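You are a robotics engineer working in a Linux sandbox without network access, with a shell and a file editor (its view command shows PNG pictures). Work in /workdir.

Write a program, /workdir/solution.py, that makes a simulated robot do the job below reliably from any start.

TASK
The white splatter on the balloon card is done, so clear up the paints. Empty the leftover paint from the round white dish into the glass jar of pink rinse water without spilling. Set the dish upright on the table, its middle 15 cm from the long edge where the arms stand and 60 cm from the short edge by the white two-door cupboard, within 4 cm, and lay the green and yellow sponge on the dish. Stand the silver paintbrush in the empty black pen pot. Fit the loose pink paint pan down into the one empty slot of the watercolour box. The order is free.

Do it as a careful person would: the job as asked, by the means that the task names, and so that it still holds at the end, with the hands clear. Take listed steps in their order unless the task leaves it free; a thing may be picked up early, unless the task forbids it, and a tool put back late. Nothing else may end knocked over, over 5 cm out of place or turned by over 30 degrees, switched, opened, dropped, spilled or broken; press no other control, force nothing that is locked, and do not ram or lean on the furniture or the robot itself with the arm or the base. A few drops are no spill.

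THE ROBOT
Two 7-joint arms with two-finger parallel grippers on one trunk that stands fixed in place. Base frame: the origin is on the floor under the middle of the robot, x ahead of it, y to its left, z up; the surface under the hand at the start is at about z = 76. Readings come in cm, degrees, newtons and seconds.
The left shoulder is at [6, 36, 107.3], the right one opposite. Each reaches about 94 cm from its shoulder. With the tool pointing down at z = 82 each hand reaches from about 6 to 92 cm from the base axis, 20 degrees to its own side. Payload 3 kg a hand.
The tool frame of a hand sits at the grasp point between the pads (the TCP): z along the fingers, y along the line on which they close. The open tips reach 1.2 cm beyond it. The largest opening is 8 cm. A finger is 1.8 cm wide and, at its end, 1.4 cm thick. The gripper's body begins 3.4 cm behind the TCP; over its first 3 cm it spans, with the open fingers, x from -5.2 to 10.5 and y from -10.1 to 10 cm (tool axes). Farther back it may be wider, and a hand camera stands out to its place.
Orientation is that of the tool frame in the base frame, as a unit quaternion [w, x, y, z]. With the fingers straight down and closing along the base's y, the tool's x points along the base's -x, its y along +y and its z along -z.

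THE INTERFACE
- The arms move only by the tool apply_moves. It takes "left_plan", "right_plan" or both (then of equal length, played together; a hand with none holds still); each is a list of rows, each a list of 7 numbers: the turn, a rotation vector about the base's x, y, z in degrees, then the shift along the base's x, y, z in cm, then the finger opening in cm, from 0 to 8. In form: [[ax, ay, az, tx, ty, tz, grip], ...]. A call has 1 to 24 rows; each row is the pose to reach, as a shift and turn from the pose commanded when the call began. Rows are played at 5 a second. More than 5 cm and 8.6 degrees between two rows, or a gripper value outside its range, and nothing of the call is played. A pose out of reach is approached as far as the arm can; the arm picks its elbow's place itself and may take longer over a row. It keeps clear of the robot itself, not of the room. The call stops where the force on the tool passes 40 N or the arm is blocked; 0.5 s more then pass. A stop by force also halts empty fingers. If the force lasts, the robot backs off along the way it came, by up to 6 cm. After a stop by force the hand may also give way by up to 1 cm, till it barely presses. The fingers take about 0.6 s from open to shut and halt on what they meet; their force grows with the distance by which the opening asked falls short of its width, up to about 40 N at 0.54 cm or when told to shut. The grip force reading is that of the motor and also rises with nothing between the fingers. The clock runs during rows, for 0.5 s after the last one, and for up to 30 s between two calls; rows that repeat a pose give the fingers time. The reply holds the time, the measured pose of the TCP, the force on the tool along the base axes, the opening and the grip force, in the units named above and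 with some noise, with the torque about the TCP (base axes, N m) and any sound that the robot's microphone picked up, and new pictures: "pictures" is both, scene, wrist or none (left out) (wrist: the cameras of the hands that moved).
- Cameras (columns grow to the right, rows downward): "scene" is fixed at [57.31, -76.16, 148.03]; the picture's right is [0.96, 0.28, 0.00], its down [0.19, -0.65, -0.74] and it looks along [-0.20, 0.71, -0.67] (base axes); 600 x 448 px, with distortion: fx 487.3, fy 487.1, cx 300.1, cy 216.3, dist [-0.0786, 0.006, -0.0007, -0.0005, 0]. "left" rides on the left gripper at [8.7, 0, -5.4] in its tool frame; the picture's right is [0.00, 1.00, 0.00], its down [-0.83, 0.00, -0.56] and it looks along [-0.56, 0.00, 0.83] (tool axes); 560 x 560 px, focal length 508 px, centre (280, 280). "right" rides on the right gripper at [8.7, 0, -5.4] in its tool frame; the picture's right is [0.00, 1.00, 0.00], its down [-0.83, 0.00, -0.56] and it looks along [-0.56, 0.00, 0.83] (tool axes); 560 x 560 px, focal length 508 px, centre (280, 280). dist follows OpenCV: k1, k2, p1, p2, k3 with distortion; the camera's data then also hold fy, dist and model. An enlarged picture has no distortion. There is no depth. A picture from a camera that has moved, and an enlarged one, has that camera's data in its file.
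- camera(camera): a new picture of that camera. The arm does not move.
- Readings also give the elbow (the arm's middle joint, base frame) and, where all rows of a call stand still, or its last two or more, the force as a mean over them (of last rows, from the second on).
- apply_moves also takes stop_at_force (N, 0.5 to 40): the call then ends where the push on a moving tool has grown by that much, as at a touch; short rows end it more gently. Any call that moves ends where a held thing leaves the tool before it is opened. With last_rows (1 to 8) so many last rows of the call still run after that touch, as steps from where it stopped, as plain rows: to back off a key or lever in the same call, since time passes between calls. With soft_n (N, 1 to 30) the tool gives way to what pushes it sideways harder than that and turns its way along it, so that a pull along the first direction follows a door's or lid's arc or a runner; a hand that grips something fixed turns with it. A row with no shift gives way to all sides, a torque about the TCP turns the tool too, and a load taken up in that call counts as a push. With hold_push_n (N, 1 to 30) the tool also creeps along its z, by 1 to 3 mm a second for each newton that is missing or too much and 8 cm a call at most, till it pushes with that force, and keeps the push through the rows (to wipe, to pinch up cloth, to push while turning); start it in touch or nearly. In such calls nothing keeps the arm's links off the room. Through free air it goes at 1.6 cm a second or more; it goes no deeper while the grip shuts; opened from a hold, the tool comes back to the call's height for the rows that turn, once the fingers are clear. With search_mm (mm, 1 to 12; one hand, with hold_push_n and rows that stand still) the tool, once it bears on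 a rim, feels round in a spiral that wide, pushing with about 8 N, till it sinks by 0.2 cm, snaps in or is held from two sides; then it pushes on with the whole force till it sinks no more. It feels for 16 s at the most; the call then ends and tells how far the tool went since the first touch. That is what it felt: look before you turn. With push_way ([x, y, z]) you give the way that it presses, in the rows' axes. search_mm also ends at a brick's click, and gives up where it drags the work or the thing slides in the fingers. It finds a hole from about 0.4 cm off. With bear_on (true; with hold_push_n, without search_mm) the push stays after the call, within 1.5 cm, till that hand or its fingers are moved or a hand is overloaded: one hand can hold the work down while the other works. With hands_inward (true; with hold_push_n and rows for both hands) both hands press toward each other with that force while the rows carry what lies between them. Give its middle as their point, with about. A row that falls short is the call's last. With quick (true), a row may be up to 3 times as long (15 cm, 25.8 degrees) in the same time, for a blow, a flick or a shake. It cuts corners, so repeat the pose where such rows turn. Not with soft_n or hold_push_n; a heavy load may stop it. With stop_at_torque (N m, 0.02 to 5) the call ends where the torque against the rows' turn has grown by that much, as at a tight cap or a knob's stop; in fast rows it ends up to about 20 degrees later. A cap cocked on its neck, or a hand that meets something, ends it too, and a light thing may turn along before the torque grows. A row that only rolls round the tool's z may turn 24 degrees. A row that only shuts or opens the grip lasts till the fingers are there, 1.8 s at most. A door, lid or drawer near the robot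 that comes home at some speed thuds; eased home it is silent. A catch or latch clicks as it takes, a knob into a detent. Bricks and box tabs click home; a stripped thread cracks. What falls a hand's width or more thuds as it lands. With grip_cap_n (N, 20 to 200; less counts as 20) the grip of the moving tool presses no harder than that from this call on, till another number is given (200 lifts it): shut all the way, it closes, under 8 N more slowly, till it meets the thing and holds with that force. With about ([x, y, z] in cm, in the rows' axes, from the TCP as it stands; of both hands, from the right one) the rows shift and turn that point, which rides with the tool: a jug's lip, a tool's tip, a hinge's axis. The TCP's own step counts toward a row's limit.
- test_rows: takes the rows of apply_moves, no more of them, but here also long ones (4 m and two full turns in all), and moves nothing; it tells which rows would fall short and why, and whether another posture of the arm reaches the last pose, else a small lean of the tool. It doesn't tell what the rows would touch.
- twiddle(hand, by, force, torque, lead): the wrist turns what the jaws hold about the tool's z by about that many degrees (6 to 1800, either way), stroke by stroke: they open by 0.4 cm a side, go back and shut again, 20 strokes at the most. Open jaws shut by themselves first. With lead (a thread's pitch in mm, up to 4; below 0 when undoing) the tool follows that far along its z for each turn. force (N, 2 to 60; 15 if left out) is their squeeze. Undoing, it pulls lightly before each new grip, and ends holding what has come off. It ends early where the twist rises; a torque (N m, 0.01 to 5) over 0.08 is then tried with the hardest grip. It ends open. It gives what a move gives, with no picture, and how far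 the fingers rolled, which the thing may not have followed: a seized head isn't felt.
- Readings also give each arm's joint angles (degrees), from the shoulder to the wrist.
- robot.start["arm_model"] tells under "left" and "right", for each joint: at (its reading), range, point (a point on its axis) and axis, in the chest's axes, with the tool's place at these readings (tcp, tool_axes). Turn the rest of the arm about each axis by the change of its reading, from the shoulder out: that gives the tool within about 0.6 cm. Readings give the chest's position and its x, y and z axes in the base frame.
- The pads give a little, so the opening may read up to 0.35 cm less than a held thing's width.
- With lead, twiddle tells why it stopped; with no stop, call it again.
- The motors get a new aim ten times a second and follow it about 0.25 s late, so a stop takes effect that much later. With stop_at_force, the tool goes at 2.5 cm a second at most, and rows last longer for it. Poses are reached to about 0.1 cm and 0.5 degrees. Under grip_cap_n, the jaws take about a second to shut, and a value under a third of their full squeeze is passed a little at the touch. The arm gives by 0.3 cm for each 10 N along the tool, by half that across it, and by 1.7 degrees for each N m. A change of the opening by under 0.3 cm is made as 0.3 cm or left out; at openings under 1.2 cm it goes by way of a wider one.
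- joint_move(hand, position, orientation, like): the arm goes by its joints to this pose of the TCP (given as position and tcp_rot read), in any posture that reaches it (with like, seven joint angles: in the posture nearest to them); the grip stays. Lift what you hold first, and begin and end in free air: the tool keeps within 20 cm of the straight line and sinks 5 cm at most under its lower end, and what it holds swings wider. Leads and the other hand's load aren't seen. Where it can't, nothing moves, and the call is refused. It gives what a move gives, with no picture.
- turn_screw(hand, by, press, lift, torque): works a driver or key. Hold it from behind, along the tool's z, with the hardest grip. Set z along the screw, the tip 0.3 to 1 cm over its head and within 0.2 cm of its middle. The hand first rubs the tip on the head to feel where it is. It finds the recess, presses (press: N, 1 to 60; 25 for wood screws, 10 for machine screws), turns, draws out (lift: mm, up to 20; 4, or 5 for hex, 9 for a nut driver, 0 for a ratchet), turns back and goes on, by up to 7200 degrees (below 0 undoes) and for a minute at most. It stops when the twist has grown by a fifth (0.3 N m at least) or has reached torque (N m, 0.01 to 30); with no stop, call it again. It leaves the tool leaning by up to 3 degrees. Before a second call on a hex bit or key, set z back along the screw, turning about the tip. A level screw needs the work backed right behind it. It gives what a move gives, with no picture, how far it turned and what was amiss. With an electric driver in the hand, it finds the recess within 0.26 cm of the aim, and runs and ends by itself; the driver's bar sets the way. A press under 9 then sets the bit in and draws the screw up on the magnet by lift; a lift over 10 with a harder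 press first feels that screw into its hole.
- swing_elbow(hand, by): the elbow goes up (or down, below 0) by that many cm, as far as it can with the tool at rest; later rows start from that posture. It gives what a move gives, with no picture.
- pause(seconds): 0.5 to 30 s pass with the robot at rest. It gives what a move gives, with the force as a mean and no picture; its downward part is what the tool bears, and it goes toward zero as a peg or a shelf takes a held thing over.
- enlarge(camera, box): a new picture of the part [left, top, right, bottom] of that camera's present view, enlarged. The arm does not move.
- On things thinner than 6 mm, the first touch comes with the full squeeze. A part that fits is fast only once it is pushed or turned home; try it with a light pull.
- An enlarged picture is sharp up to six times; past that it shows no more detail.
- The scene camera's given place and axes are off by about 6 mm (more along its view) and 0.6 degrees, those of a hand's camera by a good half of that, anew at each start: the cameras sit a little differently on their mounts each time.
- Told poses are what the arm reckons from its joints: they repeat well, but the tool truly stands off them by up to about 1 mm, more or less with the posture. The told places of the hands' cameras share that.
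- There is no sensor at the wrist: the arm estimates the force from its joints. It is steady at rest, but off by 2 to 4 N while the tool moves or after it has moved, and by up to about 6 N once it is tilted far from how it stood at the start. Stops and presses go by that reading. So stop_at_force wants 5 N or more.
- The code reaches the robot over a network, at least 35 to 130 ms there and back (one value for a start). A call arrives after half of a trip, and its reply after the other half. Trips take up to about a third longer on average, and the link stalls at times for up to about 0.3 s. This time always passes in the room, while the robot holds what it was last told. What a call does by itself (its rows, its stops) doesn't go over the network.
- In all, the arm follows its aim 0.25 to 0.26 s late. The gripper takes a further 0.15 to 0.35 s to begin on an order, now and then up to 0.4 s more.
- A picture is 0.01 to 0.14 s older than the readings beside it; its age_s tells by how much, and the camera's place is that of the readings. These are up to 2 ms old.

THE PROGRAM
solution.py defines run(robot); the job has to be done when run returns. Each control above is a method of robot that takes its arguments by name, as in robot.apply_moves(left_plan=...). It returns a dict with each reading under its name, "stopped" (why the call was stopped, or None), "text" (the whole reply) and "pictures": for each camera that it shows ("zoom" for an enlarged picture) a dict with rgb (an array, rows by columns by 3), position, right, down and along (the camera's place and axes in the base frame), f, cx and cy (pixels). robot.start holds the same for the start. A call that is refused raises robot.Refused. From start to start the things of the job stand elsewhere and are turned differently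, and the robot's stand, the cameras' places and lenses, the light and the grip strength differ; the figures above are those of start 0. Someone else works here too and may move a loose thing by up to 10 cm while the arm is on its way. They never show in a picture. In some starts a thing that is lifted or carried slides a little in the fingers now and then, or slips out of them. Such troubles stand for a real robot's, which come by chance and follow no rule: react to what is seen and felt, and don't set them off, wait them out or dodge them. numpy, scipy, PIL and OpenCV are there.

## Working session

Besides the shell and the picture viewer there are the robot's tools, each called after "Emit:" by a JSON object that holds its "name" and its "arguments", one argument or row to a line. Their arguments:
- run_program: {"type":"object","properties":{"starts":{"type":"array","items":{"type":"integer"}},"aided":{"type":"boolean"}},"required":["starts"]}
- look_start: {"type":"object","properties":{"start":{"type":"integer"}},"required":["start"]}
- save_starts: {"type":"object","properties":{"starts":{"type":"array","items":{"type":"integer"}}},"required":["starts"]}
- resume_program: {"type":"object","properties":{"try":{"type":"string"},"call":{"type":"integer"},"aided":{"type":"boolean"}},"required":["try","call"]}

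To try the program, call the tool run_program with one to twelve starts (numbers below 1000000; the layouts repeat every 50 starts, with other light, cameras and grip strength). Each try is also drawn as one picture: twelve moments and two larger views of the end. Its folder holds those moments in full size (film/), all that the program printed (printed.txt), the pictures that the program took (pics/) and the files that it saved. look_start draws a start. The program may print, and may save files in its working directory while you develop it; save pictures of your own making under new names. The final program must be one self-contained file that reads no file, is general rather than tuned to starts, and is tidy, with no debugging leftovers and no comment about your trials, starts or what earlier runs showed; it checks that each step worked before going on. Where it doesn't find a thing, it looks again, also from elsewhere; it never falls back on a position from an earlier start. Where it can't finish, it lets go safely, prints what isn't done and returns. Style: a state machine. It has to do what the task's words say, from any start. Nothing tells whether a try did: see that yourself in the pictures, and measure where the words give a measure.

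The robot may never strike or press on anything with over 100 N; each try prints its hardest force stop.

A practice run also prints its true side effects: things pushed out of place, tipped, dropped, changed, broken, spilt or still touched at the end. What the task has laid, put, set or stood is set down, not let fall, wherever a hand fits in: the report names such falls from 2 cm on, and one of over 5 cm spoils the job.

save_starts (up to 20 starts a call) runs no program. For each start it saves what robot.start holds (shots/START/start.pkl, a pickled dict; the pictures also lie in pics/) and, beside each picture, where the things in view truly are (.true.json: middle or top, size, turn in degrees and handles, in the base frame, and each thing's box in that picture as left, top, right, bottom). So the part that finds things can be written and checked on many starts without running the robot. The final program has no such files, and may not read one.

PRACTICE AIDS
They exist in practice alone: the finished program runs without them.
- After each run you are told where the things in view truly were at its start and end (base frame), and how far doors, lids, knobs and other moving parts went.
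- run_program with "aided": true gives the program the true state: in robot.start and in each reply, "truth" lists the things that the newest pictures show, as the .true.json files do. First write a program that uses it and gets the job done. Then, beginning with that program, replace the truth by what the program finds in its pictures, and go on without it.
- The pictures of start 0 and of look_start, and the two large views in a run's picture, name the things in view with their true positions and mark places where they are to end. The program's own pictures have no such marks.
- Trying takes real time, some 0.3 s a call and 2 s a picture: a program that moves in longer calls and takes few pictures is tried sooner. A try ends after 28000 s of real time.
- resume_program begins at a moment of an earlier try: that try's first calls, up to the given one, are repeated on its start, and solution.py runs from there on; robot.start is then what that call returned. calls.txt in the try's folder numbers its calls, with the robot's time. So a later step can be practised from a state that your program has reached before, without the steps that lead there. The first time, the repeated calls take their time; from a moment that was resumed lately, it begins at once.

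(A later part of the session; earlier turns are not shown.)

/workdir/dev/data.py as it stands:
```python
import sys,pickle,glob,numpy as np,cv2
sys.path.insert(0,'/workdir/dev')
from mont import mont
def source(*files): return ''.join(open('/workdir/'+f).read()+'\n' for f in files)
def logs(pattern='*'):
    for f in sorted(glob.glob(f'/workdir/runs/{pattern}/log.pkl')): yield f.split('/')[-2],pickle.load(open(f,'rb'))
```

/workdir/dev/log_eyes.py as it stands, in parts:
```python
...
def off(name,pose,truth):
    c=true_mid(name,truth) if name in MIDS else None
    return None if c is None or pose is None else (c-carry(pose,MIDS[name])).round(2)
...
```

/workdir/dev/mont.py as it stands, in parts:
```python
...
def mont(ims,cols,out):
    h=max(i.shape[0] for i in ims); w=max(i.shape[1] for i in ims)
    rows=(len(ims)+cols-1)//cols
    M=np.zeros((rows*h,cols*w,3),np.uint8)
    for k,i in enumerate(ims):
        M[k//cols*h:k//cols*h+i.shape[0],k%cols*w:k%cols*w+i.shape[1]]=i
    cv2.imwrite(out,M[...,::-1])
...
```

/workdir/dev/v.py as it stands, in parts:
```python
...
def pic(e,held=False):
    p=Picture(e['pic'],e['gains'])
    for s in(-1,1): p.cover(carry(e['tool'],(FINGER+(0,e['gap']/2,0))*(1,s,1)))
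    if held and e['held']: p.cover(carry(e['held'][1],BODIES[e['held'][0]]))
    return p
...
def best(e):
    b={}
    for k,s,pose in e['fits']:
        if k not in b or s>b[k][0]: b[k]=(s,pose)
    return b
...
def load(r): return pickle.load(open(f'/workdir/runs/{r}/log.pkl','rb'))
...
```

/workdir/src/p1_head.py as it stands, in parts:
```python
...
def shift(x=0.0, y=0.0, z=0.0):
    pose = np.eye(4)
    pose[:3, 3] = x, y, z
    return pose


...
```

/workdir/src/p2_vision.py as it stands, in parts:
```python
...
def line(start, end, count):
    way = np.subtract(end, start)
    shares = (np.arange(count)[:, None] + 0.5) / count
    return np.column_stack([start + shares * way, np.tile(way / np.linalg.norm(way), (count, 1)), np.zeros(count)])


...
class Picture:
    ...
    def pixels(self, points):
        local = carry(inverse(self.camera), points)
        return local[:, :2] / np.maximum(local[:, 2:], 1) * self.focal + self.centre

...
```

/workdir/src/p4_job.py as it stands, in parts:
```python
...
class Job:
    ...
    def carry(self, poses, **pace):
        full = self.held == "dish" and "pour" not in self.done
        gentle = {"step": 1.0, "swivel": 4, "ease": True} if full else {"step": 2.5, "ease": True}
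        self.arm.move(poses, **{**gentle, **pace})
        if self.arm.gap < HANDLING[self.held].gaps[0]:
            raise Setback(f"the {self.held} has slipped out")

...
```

Emit:
{"name": "run_program", "arguments": {
  "starts": [11,0,1,2,4,6,7,8],
  "aided": true
}}

```text
start 11: the program ran to its end; ended at 325 s after 189 calls; force stops 0; side effects: none; picture: runs/020_start11/film.png
truly, at the start (base frame, cm): rose paint pan middle [47.2, -18.3, 76.6], turned 49.0 degrees; slot of the rose pan in the watercolour box top [73.6, 0.0, 76.8], turned -60.0 degrees; mixing dish middle [33.9, 10.4, 77.4], turned -95.0 degrees; rinsing jar middle [36.6, 46.3, 81.0], turned 7.0 degrees; craft table top [62.0, -15.0, 76.0], turned -90.0 degrees; round paintbrush middle [62.6, -15.2, 77.7], turned 90.0 degrees; sponge middle [36.6, -12.4, 77.6]; balloon card middle [59.6, -13.8, 76.0], turned -90.0 degrees; white paint pan middle [62.6, -6.3, 77.4], turned -60.0 degrees; black paint pan middle [59.8, -1.5, 77.4], turned -60.0 degrees; purple paint pan middle [66.2, -4.2, 77.4], turned -60.0 degrees; indigo paint pan middle [63.5, 0.6, 77.4], turned -60.0 degrees; sepia paint pan middle [57.1, 3.3, 77.4], turned -60.0 degrees; sky blue paint pan middle [69.9, -2.1, 77.4], turned -60.0 degrees; large wash brush middle [76.3, 56.6, 86.3], turned -74.0 degrees; navy paint pan middle [60.8, 5.3, 77.4], turned -60.0 degrees
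truly, at the end (base frame, cm): rose paint pan middle [73.4, 0.1, 77.4], turned -60.0 degrees; slot of the rose pan in the watercolour box top [73.5, 0.0, 76.8], turned -60.0 degrees; mixing dish middle [32.6, 9.8, 77.4], turned -102.0 degrees; rinsing jar middle [36.6, 46.3, 81.0], turned 7.0 degrees; craft table top [62.0, -15.0, 76.0], turned -90.0 degrees; round paintbrush middle [33.6, 33.2, 85.3], turned 140.0 degrees; pen pot top [35.5, 31.2, 76.4], turned 46.0 degrees; sponge middle [32.6, 10.0, 80.4]; happy birthday stamp middle [52.5, -62.0, 77.4], turned -86.0 degrees
truly, parts that move: water mister trigger turns from 0 (shut) to 20 (open) degrees: -0 at the start, -0 to -0 on the way, -0 at the end
@21:take_pan @34:fit_pan [rel [-0.07 -0.04 -0.06]] [rel [-0.02 -0.02 -0.01]] @52:take_dish @69:pour @92:set_dish @108:take_sponge @119:lay_sponge @135:take_brush @147:stand_brush @163:inspect @183:park calls 189 wall 419 cpu 33

start 0: the program ran to its end; ended at 841 s after 599 calls; force stops 0; side effects: none; picture: runs/020_start0/film.png
truly, at the start (base frame, cm): rose paint pan middle [29.1, -35.0, 76.6], turned 38.0 degrees; slot of the rose pan in the watercolour box top [73.6, -10.0, 76.8], turned -60.0 degrees; mixing dish middle [22.2, -9.5, 77.4], turned 9.0 degrees; rinsing jar middle [37.2, 32.7, 81.0], turned 161.0 degrees; craft table top [62.0, -25.0, 76.0], turned -90.0 degrees; round paintbrush middle [62.6, -25.1, 77.7], turned 90.0 degrees; pen pot top [36.5, 11.5, 76.4], turned -89.0 degrees; sponge middle [23.8, -22.3, 77.6]; pen pot middle [36.5, 11.5, 80.9], turned -89.0 degrees; cobalt paint pan middle [55.4, 4.9, 77.3], turned -60.0 degrees; ochre paint pan middle [51.7, 2.8, 77.3], turned -60.0 degrees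; olive paint pan middle [59.0, 7.0, 77.3], turned -60.0 degrees; crimson paint pan middle [62.7, 9.1, 77.3], turned -60.0 degrees; violet paint pan middle [58.1, 0.1, 77.4], turned -60.0 degrees; rust paint pan middle [54.4, -2.0, 77.4], turned -60.0 degrees; pine paint pan middle [61.7, 2.2, 77.4], turned -60.0 degrees
truly, at the end (base frame, cm): rose paint pan middle [47.9, -29.1, 76.6], turned 161.0 degrees; slot of the rose pan in the watercolour box top [73.6, -10.0, 76.8], turned -60.0 degrees; mixing dish middle [33.7, -0.4, 77.4], turned -32.0 degrees; rinsing jar middle [37.2, 32.7, 81.0], turned 161.0 degrees; craft table top [62.0, -25.0, 76.0], turned -90.0 degrees; round paintbrush middle [62.6, -25.1, 77.7], turned 90.0 degrees; pen pot top [36.5, 11.5, 76.4], turned -89.0 degrees; sponge middle [33.3, -0.4, 80.4]
truly, parts that move: water mister trigger turns from 0 (shut) to 20 (open) degrees: -0 at the start, -0 to -0 on the way, -0 at the end
 1.82]] [held pan off [0.61 0.51 0.75] #99] [find_slot False #100] @270:fit_pan [held pan off [0.61 0.5  0.83] #101] [rel [0.34 0.77 1.85]] [held pan off [0.55 0.41 0.77] #104] [find_slot False #105] pan: the pan does not go into the slot
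@278:recover [no held pan #106] @290:take_dish @312:pour @336:set_dish @351:take_sponge @362:lay_sponge @378:take_brush [find brush off [0.18 1.14 1.21] #133] brush: the brush is not where it was seen
[find brush off [0.19 1.38 1.21] #135] brush: the brush is not where it was seen
[find brush off [0.21 1.23 1.21] #137] brush: the brush is not where it was seen
[find brush off [0.18 1.03 1.21] #139] brush: the brush is not where it was seen
brush: the brush does not stay where it was seen
@421:recover @421:take_brush [no brush #142] brush: the brush is not where it was seen
[find brush off [ 0.29  2.18 -0.06] #145] brush: the brush is not where it was seen
[find brush off [ 0.29  2.27 -0.06] #147] brush: the brush is not where it was seen
[find brush off [ 0.31  2.25 -0.11] #149] brush: the brush is not where it was seen
brush: the brush does not stay where it was seen
@470:recover @470:take_brush [find brush off [ 0.28  2.01 -0.28] #152] brush: the brush is not where it was seen
[find brush off [ 0.3   2.06 -0.28] #154] brush: the brush is not where it was seen
[find brush off [ 0.29  2.18 -0.28] #156] brush: the brush is not where it was seen
[find brush off [ 0.3   2.18 -0.28] #158] brush: the brush is not where it was seen
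brush: the brush does not stay where it was seen
@511:recover @511:take_brush [find brush off [ 0.31  2.09 -0.28] #161] brush: the brush is not where it was seen
[find brush off [ 0.3   2.11 -0.28] #163] brush: the brush is not where it was seen
[find brush off [ 0.3   1.99 -0.28] #165] brush: the brush is not where it was seen
[find brush off [ 0.31  2.17 -0.28] #167] brush: the brush is not where it was seen
brush: the brush does not stay where it was seen
@552:recover @552:take_brush [find brush off [0.15 1.97 1.21] #170] brush: the brush is not where it was seen
[find brush off [ 0.3   2.   -0.02] #172] brush: the brush is not where it was seen
[find brush off [ 0.3   2.26 -0.02] #174] brush: the brush is not where it was seen
[find brush off [ 0.29  2.35 -0.02] #176] brush: the brush is not where it was seen
brush: the brush does not stay where it was seen
@591:recover @591:inspect @595:park Not done: fit the pink pan into its slot
Not done: stand the brush in the pot
calls 599 wall 765 cpu 140

start 1: the program ran to its end; ended at 370 s after 221 calls; force stops 0; side effects: none; picture: runs/020_start1/film.png
truly, at the start (base frame, cm): rose paint pan middle [37.8, -30.2, 76.6], turned 26.0 degrees; slot of the rose pan in the watercolour box top [78.6, -5.0, 76.8], turned -60.0 degrees; mixing dish middle [41.1, -3.6, 77.4], turned -140.0 degrees; rinsing jar middle [28.0, 37.2, 81.0], turned 38.0 degrees; craft table top [67.0, -20.0, 76.0], turned -90.0 degrees; round paintbrush middle [67.6, -20.1, 77.7], turned 90.0 degrees; sponge middle [28.1, -19.4, 77.6]; balloon card middle [64.6, -18.8, 76.0], turned -90.0 degrees; black paint pan middle [64.8, -6.5, 77.4], turned -60.0 degrees; white paint pan middle [67.6, -11.3, 77.4], turned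 -60.0 degrees; sepia paint pan middle [62.1, -1.7, 77.4], turned -60.0 degrees; ochre paint pan middle [56.7, 7.8, 77.3], turned -60.0 degrees; rust paint pan middle [59.4, 3.0, 77.4], turned -60.0 degrees; cobalt paint pan middle [60.4, 9.9, 77.3], turned -60.0 degrees; pen pot middle [43.7, 37.8, 80.9], turned 134.0 degrees; indigo paint pan middle [68.5, -4.4, 77.4], turned -60.0 degrees
truly, at the end (base frame, cm): rose paint pan middle [78.4, -5.0, 77.4], turned 119.0 degrees; slot of the rose pan in the watercolour box top [78.4, -5.1, 76.8], turned -61.0 degrees; mixing dish middle [38.0, 4.5, 77.4], turned -164.0 degrees; rinsing jar middle [28.0, 37.2, 81.0], turned 38.0 degrees; craft table top [67.0, -20.0, 76.0], turned -90.0 degrees; round paintbrush middle [42.5, 39.6, 85.3], turned 121.0 degrees; pen pot top [44.0, 37.4, 76.4], turned 135.0 degrees; sponge middle [37.9, 4.6, 80.4]
@21:take_pan @40:fit_pan    stop @42 apply_moves stopped in row 4 (left hand): the held thing left the tool; the commanded pose is now the 
pan: the left arm was stopped: stopped in row 4 (left hand): the held thing left the tool; the commanded pose is now the measured one
@42:recover @46:take_pan @62:fit_pan [rel [-0.06 -0.06 -0.05]] [rel [-0.16  0.06  0.  ]] @79:take_dish @91:pour @115:set_dish @130:take_sponge    stop @138 apply_moves stopped in row 4 (left hand): the held thing left the tool; the commanded pose is now the 
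@142:lay_sponge @158:take_brush @177:stand_brush [stay pot 0.51 n6655 #50] @193:inspect @217:park calls 221 wall 437 cpu 35

start 2: the program ran to its end; ended at 301 s after 180 calls; force stops 0; side effects: none; picture: runs/020_start2/film.png
truly, at the start (base frame, cm): rose paint pan middle [31.6, -4.8, 76.6], turned 29.0 degrees; slot of the rose pan in the watercolour box top [73.6, -5.0, 76.8], turned -60.0 degrees; mixing dish middle [41.6, -0.8, 77.4], turned -173.0 degrees; rinsing jar middle [36.9, 31.0, 81.0], turned 59.0 degrees; craft table top [62.0, -20.0, 76.0], turned -90.0 degrees; round paintbrush middle [62.6, -20.2, 77.7], turned 90.0 degrees; pen pot top [23.2, 22.2, 76.4], turned -175.0 degrees; sponge middle [30.2, -18.1, 77.6]
truly, at the end (base frame, cm): rose paint pan middle [73.4, -5.0, 77.4], turned 119.0 degrees; slot of the rose pan in the watercolour box top [73.4, -5.1, 76.8], turned -61.0 degrees; mixing dish middle [32.8, 5.0, 77.4], turned -165.0 degrees; rinsing jar middle [36.9, 31.0, 81.0], turned 59.0 degrees; craft table top [62.0, -20.0, 76.0], turned -90.0 degrees; round paintbrush middle [21.2, 23.6, 85.3], turned 138.0 degrees; pen pot top [23.3, 22.0, 76.4], turned -175.0 degrees; sponge middle [32.5, 4.6, 80.4]; happy birthday stamp middle [52.5, -67.0, 77.4], turned -86.0 degrees
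[scan brush off [0.67 0.05 1.21] #4] @21:take_pan @34:fit_pan [rel [-0.1  -0.02 -0.04]] [rel [-0.14  0.05 -0.07]] @51:take_dish @70:pour @94:set_dish @108:take_sponge @119:lay_sponge @135:take_brush @147:stand_brush @163:inspect @175:park calls 180 wall 402 cpu 30

start 4: the program ran to its end; ended at 410 s after 222 calls; force stops 0; side effects: none; picture: runs/020_start4/film.png
truly, at the start (base frame, cm): rose paint pan middle [45.2, 0.2, 76.6], turned 175.0 degrees; slot of the rose pan in the watercolour box top [83.6, -5.0, 76.8], turned -60.0 degrees; mixing dish middle [34.4, 4.0, 77.4], turned -131.0 degrees; rinsing jar middle [47.3, 28.8, 81.0], turned -179.0 degrees; craft table top [72.0, -20.0, 76.0], turned -90.0 degrees; round paintbrush middle [72.6, -20.1, 77.7], turned 90.0 degrees; pen pot top [75.9, 25.3, 76.4], turned -41.0 degrees; sponge middle [30.9, -17.1, 77.6]; white paint pan middle [72.6, -11.3, 77.4], turned -60.0 degrees; black paint pan middle [69.8, -6.5, 77.4], turned -60.0 degrees; balloon card middle [69.6, -18.8, 76.0], turned -90.0 degrees; purple paint pan middle [76.2, -9.2, 77.4], turned -60.0 degrees; sepia paint pan middle [67.1, -1.7, 77.4], turned -60.0 degrees; indigo paint pan middle [73.5, -4.4, 77.4], turned -60.0 degrees; navy paint pan middle [70.8, 0.4, 77.4], turned -60.0 degrees; sky blue paint pan middle [79.9, -7.1, 77.4], turned -60.0 degrees
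truly, at the end (base frame, cm): rose paint pan middle [83.4, -4.9, 77.4], turned -60.0 degrees; slot of the rose pan in the watercolour box top [83.4, -5.0, 76.8], turned -61.0 degrees; mixing dish middle [43.1, 5.0, 77.4], turned -112.0 degrees; rinsing jar middle [47.3, 28.8, 81.0], turned -179.0 degrees; craft table top [72.0, -20.0, 76.0], turned -90.0 degrees; round paintbrush middle [76.7, 22.8, 85.3], turned -78.0 degrees; pen pot top [75.9, 25.3, 76.4], turned -41.0 degrees; sponge middle [42.9, 5.2, 80.4]
truly, parts that move: water mister trigger turns from 0 (shut) to 20 (open) degrees: -0 at the start, -0 to -0 on the way, -0 at the end; chalk drawer slides from 0 (shut) to 105 (open) mm: 0 at the start, 0 to 0 on the way, 0 at the end
[scan brush off [-0.14  0.25  1.21] #4] @21:take_pan @34:fit_pan [rel [-0.07 -0.05 -0.05]] [rel [-0.09 -0.03  0.01]] @51:take_dish @70:pour @93:set_dish @107:take_sponge @118:lay_sponge @134:take_brush @134:relay-brush @162:take_brush @183:stand_brush @199:inspect @218:park calls 222 wall 483 cpu 37

start 6: the program ran to its end; ended at 344 s after 208 calls; force stops 0; side effects: none; picture: runs/020_start6/film.png
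truly, at the start (base frame, cm): rose paint pan middle [25.0, -36.6, 76.6], turned -136.0 degrees; slot of the rose pan in the watercolour box top [73.6, -10.0, 76.8], turned -60.0 degrees; mixing dish middle [31.9, 1.9, 77.4], turned -131.0 degrees; rinsing jar middle [51.8, 20.6, 81.0], turned -155.0 degrees; craft table top [62.0, -25.0, 76.0], turned -90.0 degrees; round paintbrush middle [62.6, -25.1, 77.7], turned 90.0 degrees; pen pot top [25.4, 23.7, 76.4], turned -5.0 degrees; sponge middle [24.2, -18.1, 77.6]; crimson paint pan middle [62.7, 9.1, 77.3], turned -60.0 degrees; olive paint pan middle [59.0, 7.0, 77.3], turned -60.0 degrees; cobalt paint pan middle [55.4, 4.9, 77.3], turned -60.0 degrees; ochre paint pan middle [51.7, 2.8, 77.3], turned -60.0 degrees; orange paint pan middle [65.4, 4.3, 77.3], turned -60.0 degrees; pine paint pan middle [61.7, 2.2, 77.4], turned -60.0 degrees; balloon card middle [59.6, -23.8, 76.0], turned -90.0 degrees; violet paint pan middle [58.1, 0.1, 77.4], turned -60.0 degrees
truly, at the end (base frame, cm): rose paint pan middle [73.2, -9.7, 77.4], turned 119.0 degrees; slot of the rose pan in the watercolour box top [73.2, -9.8, 76.8], turned -60.0 degrees; mixing dish middle [32.3, -0.1, 77.4], turned -136.0 degrees; rinsing jar middle [51.8, 20.6, 81.0], turned -155.0 degrees; craft table top [62.0, -25.0, 76.0], turned -90.0 degrees; round paintbrush middle [24.3, 26.1, 85.3], turned 119.0 degrees; pen pot top [25.4, 23.7, 76.4], turned -5.0 degrees; sponge middle [32.2, -0.2, 80.4]
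truly, parts that move: water mister trigger turns from 0 (shut) to 20 (open) degrees: -0 at the start, -0 to -0 on the way, -0 at the end
@21:take_pan @35:fit_pan [rel [-0.03  0.03 -0.03]] [rel [-0.1   0.15 -0.02]] @49:fit_pan [rel [ 0.14  0.16 -0.07]] [rel [-0.04  0.3  -0.08]] @65:take_dish @84:pour @107:set_dish @121:take_sponge @132:lay_sponge @148:take_brush @169:stand_brush @185:inspect @202:park calls 208 wall 440 cpu 33

start 7: the program ran to its end; ended at 336 s after 199 calls; force stops 0; side effects: none; picture: runs/020_start7/film.png
truly, at the start (base frame, cm): rose paint pan middle [48.6, -43.2, 76.6], turned 14.0 degrees; slot of the rose pan in the watercolour box top [73.5, -10.0, 76.8], turned -60.0 degrees; mixing dish middle [38.2, -1.9, 77.4], turned 114.0 degrees; rinsing jar middle [25.1, 11.8, 81.0], turned -88.0 degrees; craft table top [62.0, -25.0, 76.0], turned -90.0 degrees; round paintbrush middle [62.6, -25.2, 77.7], turned 90.0 degrees; pen pot top [61.7, 19.7, 76.4], turned 102.0 degrees; sponge middle [41.8, -23.0, 77.6]; balloon card middle [59.6, -23.8, 76.0], turned -90.0 degrees; white paint pan middle [62.6, -16.3, 77.4], turned -60.0 degrees; pen pot middle [61.7, 19.7, 80.9], turned 102.0 degrees; olive paint pan middle [59.0, 7.0, 77.3], turned -60.0 degrees; black paint pan middle [59.8, -11.5, 77.4], turned -60.0 degrees; crimson paint pan middle [62.7, 9.0, 77.3], turned -60.0 degrees; cobalt paint pan middle [55.4, 4.9, 77.3], turned -60.0 degrees; purple paint pan middle [66.2, -14.2, 77.4], turned -60.0 degrees
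truly, at the end (base frame, cm): rose paint pan middle [73.4, -10.1, 77.4], turned 119.0 degrees; slot of the rose pan in the watercolour box top [73.4, -10.0, 76.8], turned -61.0 degrees; mixing dish middle [33.9, 0.0, 77.4], turned 120.0 degrees; rinsing jar middle [25.1, 11.8, 81.0], turned -88.0 degrees; craft table top [62.0, -25.0, 76.0], turned -90.0 degrees; round paintbrush middle [61.2, 22.4, 85.3], turned 104.0 degrees; pen pot top [61.7, 19.8, 76.4], turned 102.0 degrees; sponge middle [34.3, 0.2, 80.4]; happy birthday stamp middle [52.5, -72.0, 77.4], turned -86.0 degrees
truly, parts that move: water mister trigger turns from 0 (shut) to 20 (open) degrees: -0 at the start, -0 to -0 on the way, -0 at the end
@21:take_pan @35:fit_pan [rel [ 0.08 -0.05 -0.01]] [rel [ 0.03 -0.06 -0.07]] @52:take_dish @65:pour @88:set_dish @102:take_sponge @120:lay_sponge @136:take_brush @155:stand_brush @171:inspect @195:park calls 199 wall 390 cpu 32

start 8: the program ran to its end; ended at 361 s after 217 calls; force stops 0; side effects: none; picture: runs/020_start8/film.png
truly, at the start (base frame, cm): rose paint pan middle [49.4, -28.7, 76.6], turned 5.0 degrees; slot of the rose pan in the watercolour box top [78.6, -5.0, 76.8], turned -60.0 degrees; mixing dish middle [35.8, 0.4, 77.4], turned -128.0 degrees; rinsing jar middle [40.4, 35.8, 81.0], turned 34.0 degrees; craft table top [67.0, -20.0, 76.0], turned -90.0 degrees; round paintbrush middle [67.6, -20.2, 77.7], turned 90.0 degrees; pen pot top [66.2, 25.4, 76.4], turned -40.0 degrees; sponge middle [27.9, -17.7, 77.6]; pen pot middle [66.2, 25.4, 80.9], turned -40.0 degrees
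truly, at the end (base frame, cm): rose paint pan middle [78.3, -5.0, 77.4], turned 119.0 degrees; slot of the rose pan in the watercolour box top [78.3, -5.1, 76.8], turned -61.0 degrees; mixing dish middle [38.3, 5.1, 77.4], turned -171.0 degrees; rinsing jar middle [40.4, 35.8, 81.0], turned 34.0 degrees; craft table top [67.0, -20.0, 76.0], turned -90.0 degrees; round paintbrush middle [65.4, 27.9, 85.3], turned 104.0 degrees; pen pot top [66.2, 25.4, 76.4], turned -40.0 degrees; sponge middle [38.4, 4.7, 80.4]
truly, parts that move: stamp press lid turns from 0 (shut) to 178 (open) degrees: -0.2 at the start, -0.2 to -0.2 on the way, -0.2 at the end
[scan brush off [-0.19  0.14  1.21] #4] @21:take_pan @33:fit_pan [rel [-0.1  -0.09  0.01]] [rel [-0.16 -0.02  0.01]] @50:take_dish @68:pour @91:set_dish @106:take_sponge @117:lay_sponge @133:take_brush brush: the brush has slipped out
@154:recover @158:take_brush @179:stand_brush @195:inspect @213:park calls 217 wall 442 cpu 35
```

```bash
cd /workdir && export OMP_NUM_THREADS=1 OPENBLAS_NUM_THREADS=1 && head -c 3500 runs/020_start0/printed.txt; echo; python3 dev/v.py 020_start0 | cut -c1-1500;  python3 dev/v.py 020_start0 400 4 5 6 7 8 10 11 12 132 133 134 135 142 143 144 145
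```

```text
[scan brush off [ 0.3  -0.02  1.21] #4] @21:take_pan [held pan off [ 0.12  0.29 -0.96] #7] @34:fit_pan [held pan off [ 0.11 -0.31 -1.08] #8] [rel [-0.15 -0.02 -0.04]] [held pan off [ 0.2  -0.25 -1.03] #11] [find_slot False #12] @44:fit_pan [held pan off [ 0.14 -0.24 -1.13] #13] [rel [-0.1   0.02 -0.07]] [held pan off [ 0.24 -0.27 -0.96] #16] [find_slot False #17] @52:fit_pan [held pan off [ 0.18 -0.24 -1.07] #18] [rel [-0.09  0.01 -0.02]] [held pan off [ 0.21 -0.31 -1.  ] #21] [find_slot False #22] @60:fit_pan [held pan off [ 0.18 -0.26 -1.06] #23] [rel [-0.07  0.02  0.02]] [held pan off [ 0.14 -0.28 -0.98] #26] [find_slot False #27] pan: the pan does not go into the slot
@68:recover    stop @73 apply_moves stopped in row 12 (right hand): the held thing left the tool; the commanded pose is now th
putting the pan back: the right arm was stopped: stopped in row 12 (right hand): the held thing left the tool; the commanded pose is now the measured one
putting the pan back: the pan has slipped out
@79:take_pan @97:fit_pan [held pan off [ 0.24 -0.21 -1.  ] #32] [rel [0.02 0.07 0.1 ]] [no held pan #35] [find_slot False #36] @107:fit_pan [held pan off [ 0.22 -0.24 -1.04] #37] [rel [-0.02  0.04  0.04]] [held pan off [ 0.24 -0.24 -0.99] #40] [find_slot False #41] @115:fit_pan [held pan off [ 0.15 -0.29 -0.99] #42] [rel [-0.05  0.01  0.09]] [held pan off [ 0.18 -0.18 -1.05] #45] [find_slot False #46] @123:fit_pan [held pan off [ 0.17 -0.21 -0.99] #47] [rel [-0.03  0.06  0.11]] [held pan off [ 0.21 -0.21 -1.02] #50] [find_slot False #51] pan: the pan does not go into the slot
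@131:recover @144:take_pan [held pan off [ 0.05  0.25 -1.  ] #56] @160:fit_pan    stop @163 apply_moves stopped in row 6 (right hand): the held thing left the tool; the commanded pose is now the
pan: the right arm was stopped: stopped in row 6 (right hand): the held thing left the tool; the commanded pose is now the measured one
@163:recover @167:take_pan @184:fit_pan [held pan off [ 0.05 -0.34 -1.02] #61] [rel [-0.12 -0.02  0.05]] [held pan off [ 0.07 -0.29 -1.05] #64] [find_slot False #65] @193:fit_pan [held pan off [ 0.1  -0.32 -1.11] #66] [rel [-0.11 -0.03 -0.05]] [held pan off [ 0.19 -0.24 -1.04] #69] [find_slot False #70] @201:fit_pan [held pan off [ 0.16 -0.32 -1.07] #71] [rel [-0.06 -0.02  0.02]] [held pan off [ 0.19 -0.31 -1.06] #74] [find_slot False #75] @209:fit_pan [held pan off [ 0.11 -0.32 -1.08] #76] [rel [-0.11 -0.02 -0.03]] [held pan off [ 0.16 -0.31 -1.11] #79] [find_slot False #80] pan: the pan does not go into the slot
@217:recover @229:take_pan [no held pan #85] @245:fit_pan [held pan off [0.63 0.48 0.66] #86] [rel [0.47 0.8  1.73]] [held pan off [0.61 0.45 0.75] #89] [find_slot False #90] @254:fit_pan [held pan off [0.64 0.54 0.77] #91] [rel [0.36 0.69 1.83]] [held pan off [0.57 0.45 0.77] #94] [find_slot False #95] @262:fit_pan [held pan off [0.64 0.51 0.81] #96] [rel [0.36 0.79 1.82]] [held pan off [0.61 0.51 0.75] #99] [find_slot False #100] @270:fit_pan [held pan off [0.61 0.5  0.83] #101] [rel [0.34 0.77 1.85]] [held pan off [0.55 0.41 0.77] #104] [find_slot False #105] pan: the pan does not go into the slot
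@278:recover [no held pan #106] @290:take_dish @312:pour @336:set_dish @351:take_sponge @362:lay_sponge @378:take_brush [find brush off [0.18 1.14 1.21] #133] brush: the brush is not where it was seen
[find brush off [0.19 1.38 1.21] #135] brush: the brush is not where it was seen
[find brush off [0.21 1.23 1.21] #137] brush: the brush is not whe
0@5:overview/corner2.07,box0.31,jar1.72,pot0.51,dish0.54,sponge0.44,pan0.23,brush1.12 1@8:overview/corner1.22,box0.63,jar1.74,pot1.23,dish1.62,brush0.92 2@11:overview/corner0.95,box1.26,jar0.57,pot0.64,dish0.77,sponge0.34,brush1.31 3@17:overview/corner1.29,jar0.61,pot0.60,dish1.87,sponge1.56,pan1.63,brush1.18 4@21:overview/corner1.18,box1.73,jar0.40,pot0.54,dish0.85,pan0.96,brush1.95 5@27:look_at/pan1.57 6@29:look_at/pan1.55 7@34:find_held/hpan2.68 8@39:find_held/hpan3.01 9@40:watch/ 10@41:look_at/slot3.69 11@43:find_held/hpan2.65 12@44:look_at/slot2.59 13@47:find_held/hpan2.99 14@48:watch/ 15@49:look_at/slot3.67 16@51:find_held/hpan2.62 17@52:look_at/slot2.31 18@55:find_held/hpan3.00 19@56:watch/ 20@57:look_at/slot3.67 21@59:find_held/hpan2.47 22@60:look_at/slot2.55 23@63:find_held/hpan3.01 24@64:watch/ 25@65:look_at/slot3.69 26@67:find_held/hpan2.59 27@68:look_at/slot2.57 28@84:overview/pan1.61 29@90:look_at/pan1.56 30@92:look_at/pan1.60 31@97:find_held/hpan2.26 32@102:find_held/hpan2.29 33@103:watch/ 34@104:look_at/slot3.64 35@106:find_held/hpan2.17 36@107:look_at/slot2.55 37@110:find_held/hpan2.32 38@111:watch/ 39@112:look_at/slot3.61 40@114:find_held/hpan2.21 41@115:look_at/slot2.54 42@118:find_held/hpan2.29 43@119:watch/ 44@120:look_at/slot3.64 45@122:find_held/hpan2.20 46@123:look_at/slot2.51 47@126:find_held/hpan2.32 48@127:watch/ 49@128:look_at/slot3.64 50@130:find_held/hpan2.21 51@131:look_at/slot2.50 52@137:find_held/hpan2.47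 53@148:overview/pan1.60 54@153:look_at/
```

View /workdir/view/a.png

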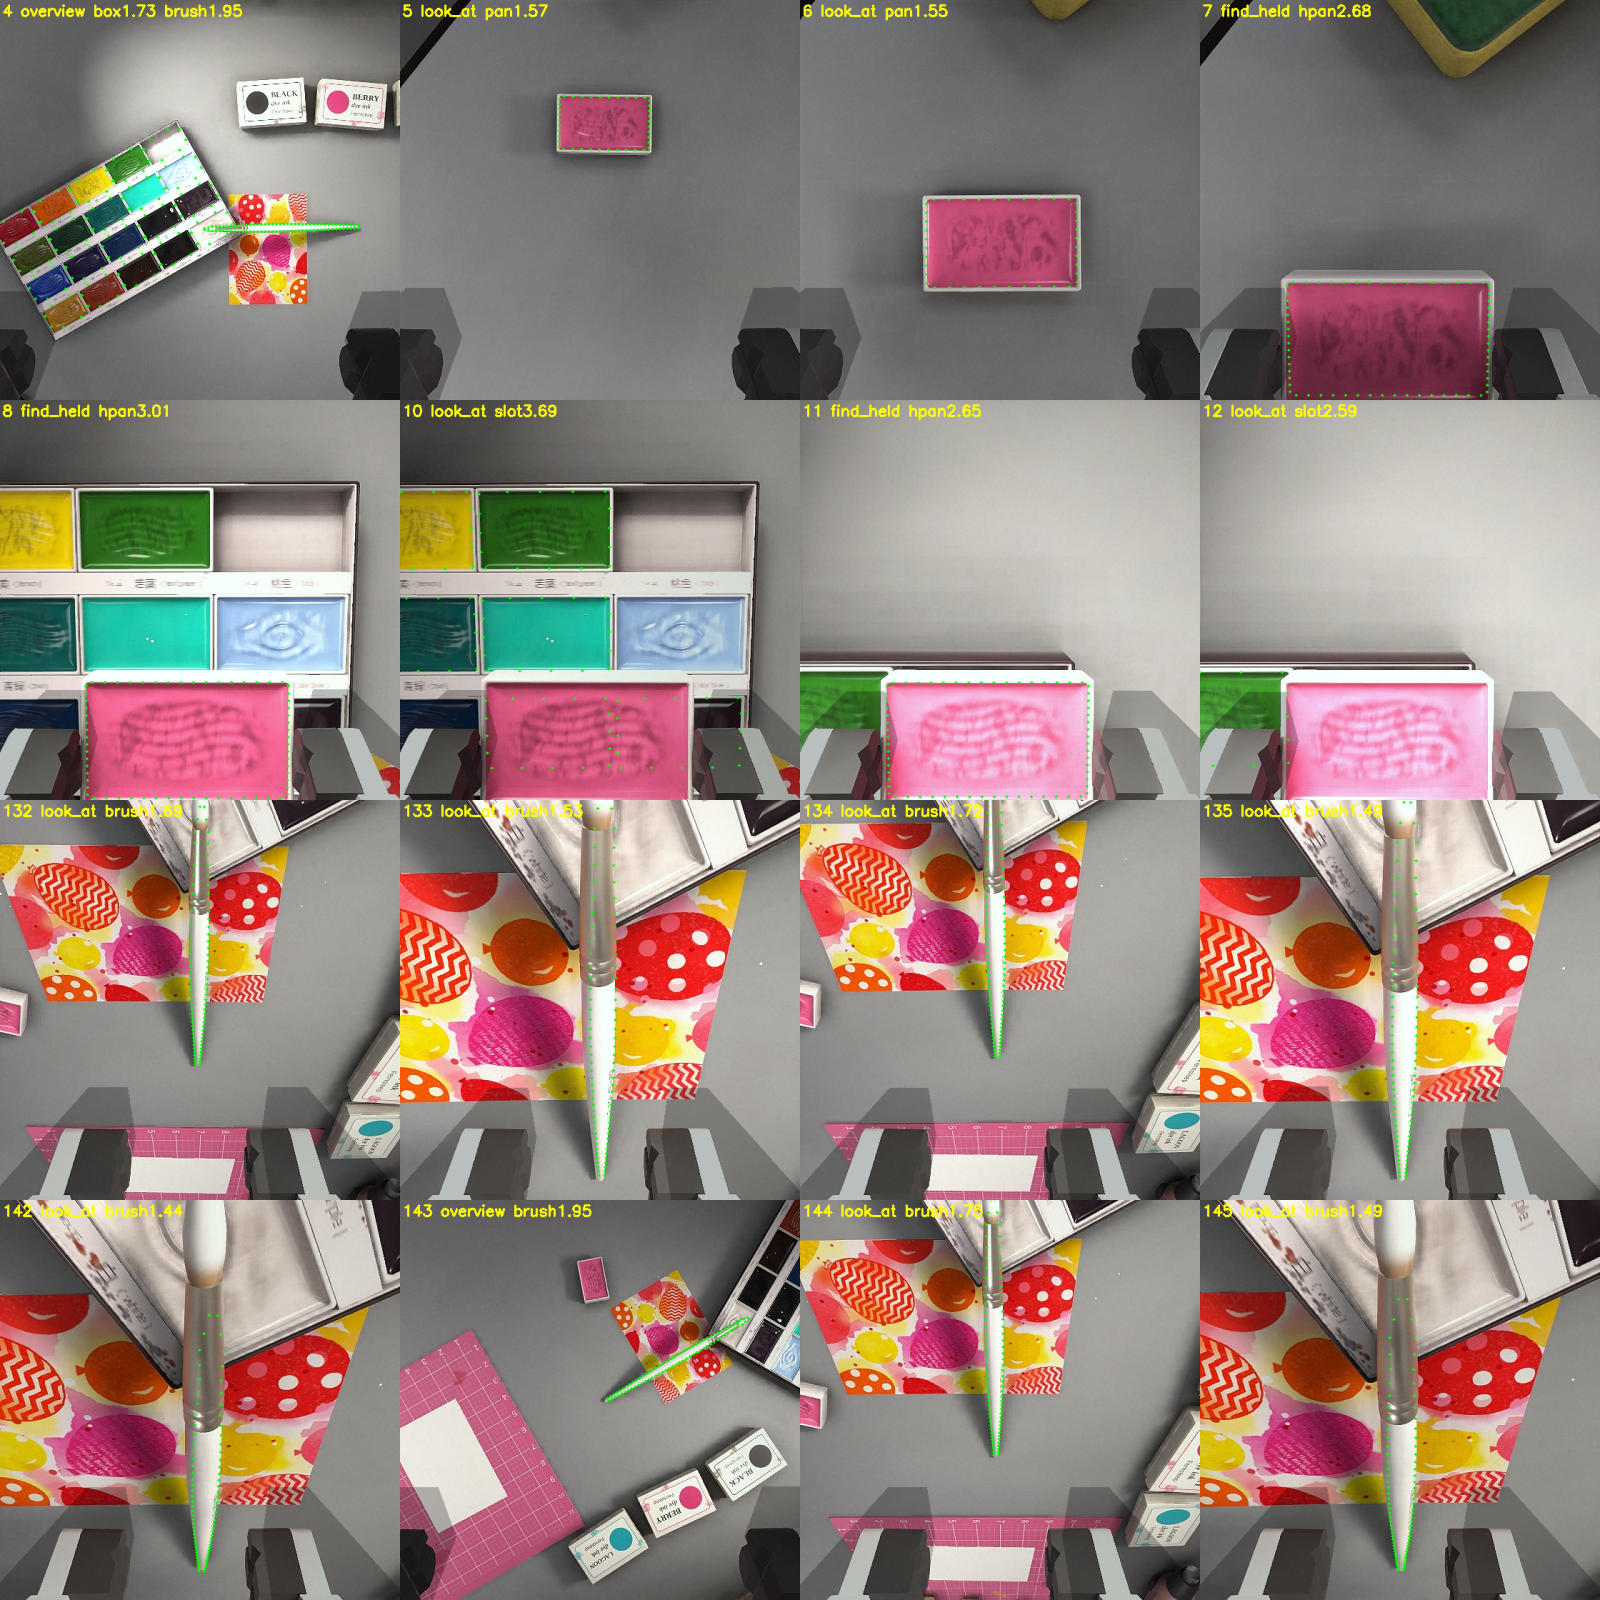

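```bash
cd /workdir && export OMP_NUM_THREADS=1 OPENBLAS_NUM_THREADS=1 && cat > dev/t1.py <<'E'
from v import *
for r,L in logs('0[12][90]*'):
    d=[]
    for i,e in enumerate(L):
        if e['mode']=='find_held' and e['held'][0]=='pan' and best(e)['hpan'][0]>2.6:
            o=off('pan',best(e)['hpan'][1],e['truth'])
            if o is not None: d.append(pic(e).camera[:3,:3].T@o); arm=e['arm']
    print(r,arm,len(d),'camera error (right,down,along)',np.median(d,0),[ (i,round(e['gap'],1)) for i,e in enumerate(L) if e['arm']==arm and e['mode']=='look_at' and not e['held'] and e['gap']<7][:6])
L=load('020_start2'); ims=[]
for i,e in enumerate(L):
    if e['mode']=='look_at' and e['gap']<4 and not e['held']: print(i,e['arm'],e['gap']); ims.append(cv2.resize((np.sqrt(e['pic']['rgb'][360:,:]/255)*255).astype(np.uint8),None,fx=3,fy=3,interpolation=cv2.INTER_CUBIC))
e=L[3]; ims=[ims[0],cv2.resize((np.sqrt(e['pic']['rgb'][360:,:]/255)*255).astype(np.uint8),None,fx=3,fy=3,interpolation=cv2.INTER_CUBIC)]
mont(ims,1,'/workdir/view/a.png')
E
python3 dev/t1.py
```

```text
019_start11 right 10 camera error (right,down,along) [ 0.35 -0.18  0.58] []
019_start3 left 4 camera error (right,down,along) [-0.19 -0.25 -0.13] [(15, 2.6), (16, 2.6), (40, 3.0), (41, 3.0)]
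019_start5 left 7 camera error (right,down,along) [-0.13 -0.26 -0.31] [(46, 3.0), (47, 3.0)]
019_start9 left 7 camera error (right,down,along) [ 0.36 -0.12  0.15] [(46, 3.0), (47, 3.0)]
020_start0 right 15 camera error (right,down,along) [ 0.32 -0.08  1.06] [(132, 2.9), (133, 2.9), (134, 2.9), (135, 2.9), (136, 2.9), (137, 2.9)]
020_start1 left 5 camera error (right,down,along) [ 0.18  0.39 -0.28] [(19, 2.6), (20, 2.6)]
020_start11 right 4 camera error (right,down,along) [ 0.3  -0.17  0.59] []
020_start2 right 4 camera error (right,down,along) [-0.05 -0.27  0.32] []
020_start4 right 4 camera error (right,down,along) [-0.15 -0.03  0.02] [(40, 3.0), (41, 3.0)]
020_start6 right 7 camera error (right,down,along) [-0.03  0.14  0.11] [(46, 3.0), (47, 3.0)]
020_start7 right 4 camera error (right,down,along) [-0.48  0.12  0.01] [(15, 2.5), (16, 2.5), (40, 3.0), (41, 3.0)]
020_start8 right 2 camera error (right,down,along) [-0.09 -0.04 -0.08] [(40, 3.0), (41, 3.0)]
15 left 2.58
16 left 2.58
40 left 3.0
41 left 3.0
```

View /workdir/view/a.png

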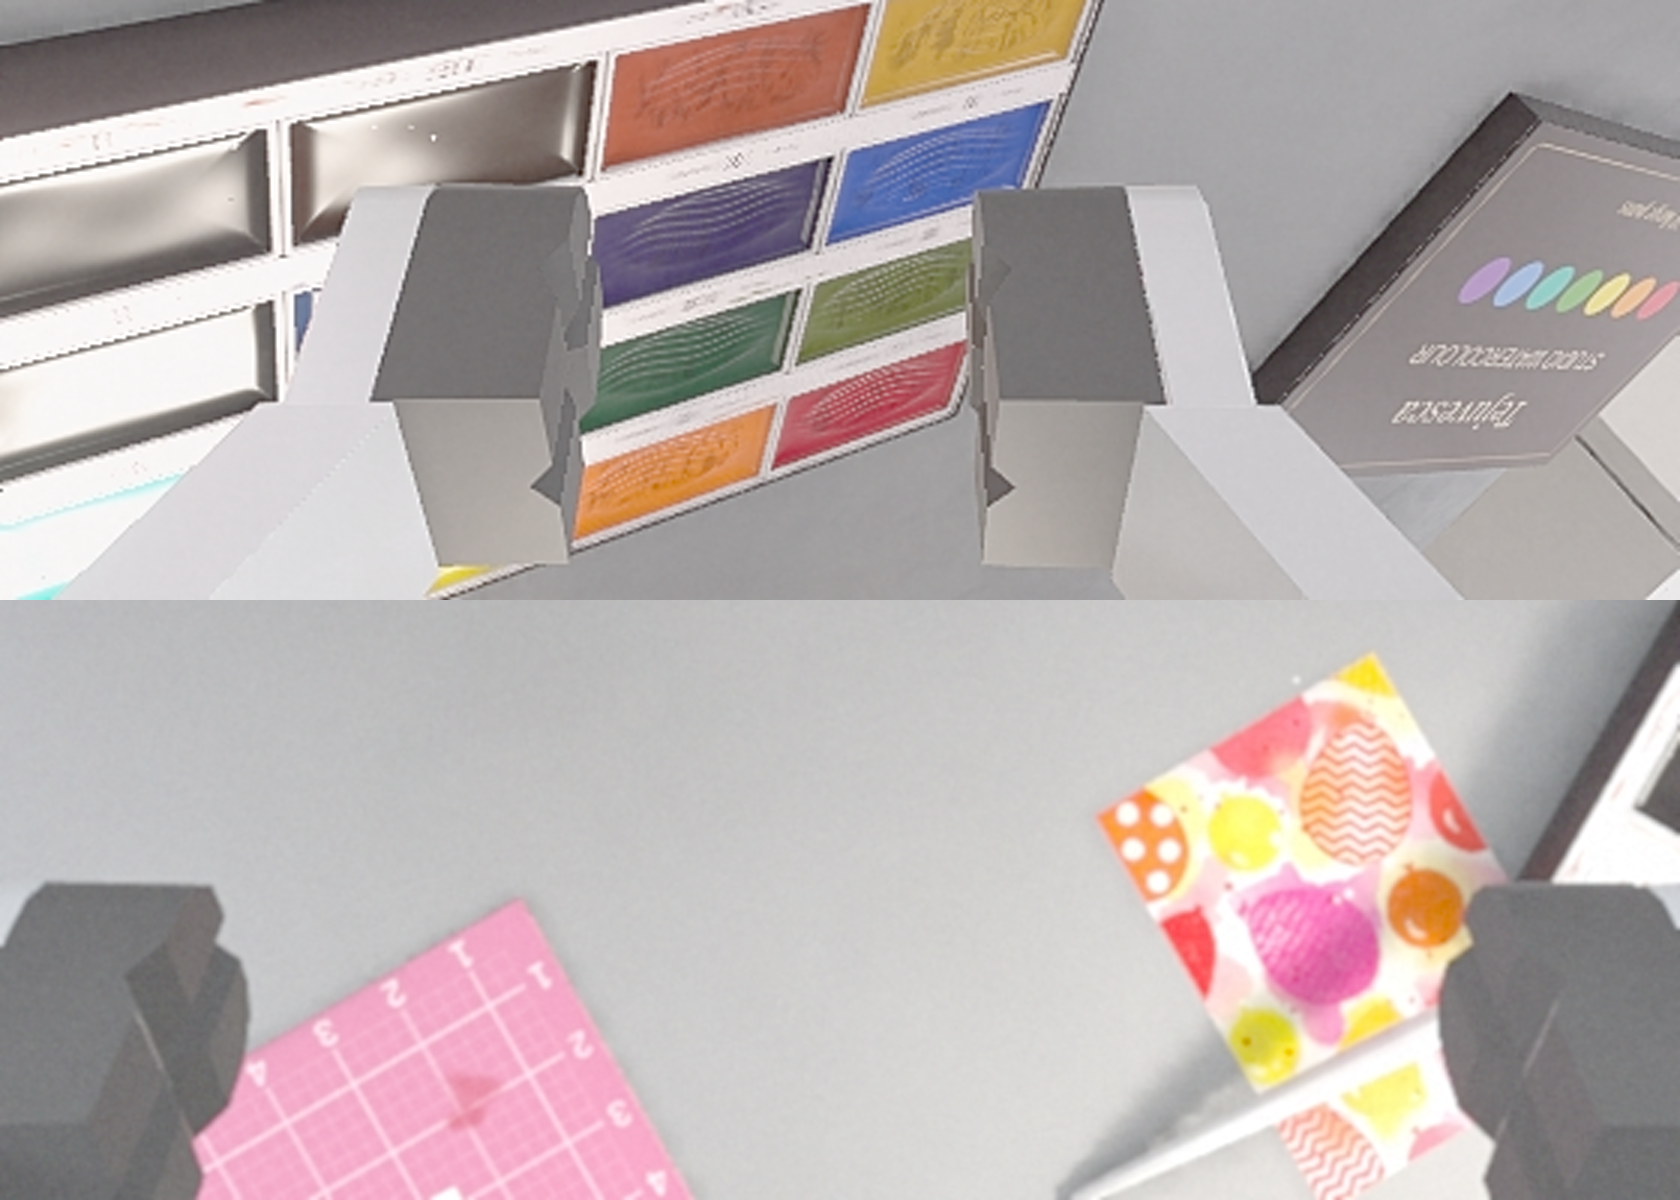

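```bash
cd /workdir && export OMP_NUM_THREADS=1 OPENBLAS_NUM_THREADS=1 && cat > dev/t1.py <<'E'
from v import *
e=load('020_start4')[40]; print(e['pic']['f'],e['pic']['cx'],e['pic']['cy'],e['gap'])
im=cv2.resize((np.sqrt(e['pic']['rgb'][380:,:]/255)*255).astype(np.uint8),None,fx=3,fy=3,interpolation=cv2.INTER_CUBIC)
p=pic(e); p.camera=p.camera@shift(-0.15,-0.03,0.02)
def seg(a,b,c=(255,0,0)):
    for s in(-1,1):
        u=p.pixels(carry(e['tool'],(np.array([a,b])+(0,e['gap']/2,0))*(1,s,1)))
        u=((u+0.5-(0,380))*3-.5)*8
        cv2.line(im,tuple(u[0].astype(int)),tuple(u[1].astype(int)),c,1,cv2.LINE_AA,3)
for z in np.arange(-2,1.3,.5): seg((.9,0,z),(.9,2,z))
for y in np.arange(0,2.1,.5): seg((.9,y,-2),(.9,y,1),(0,0,255))
mont([im],1,'/workdir/view/a.png')
E
python3 dev/t1.py
```

```text
507.9 280.0 280.0 2.95
```

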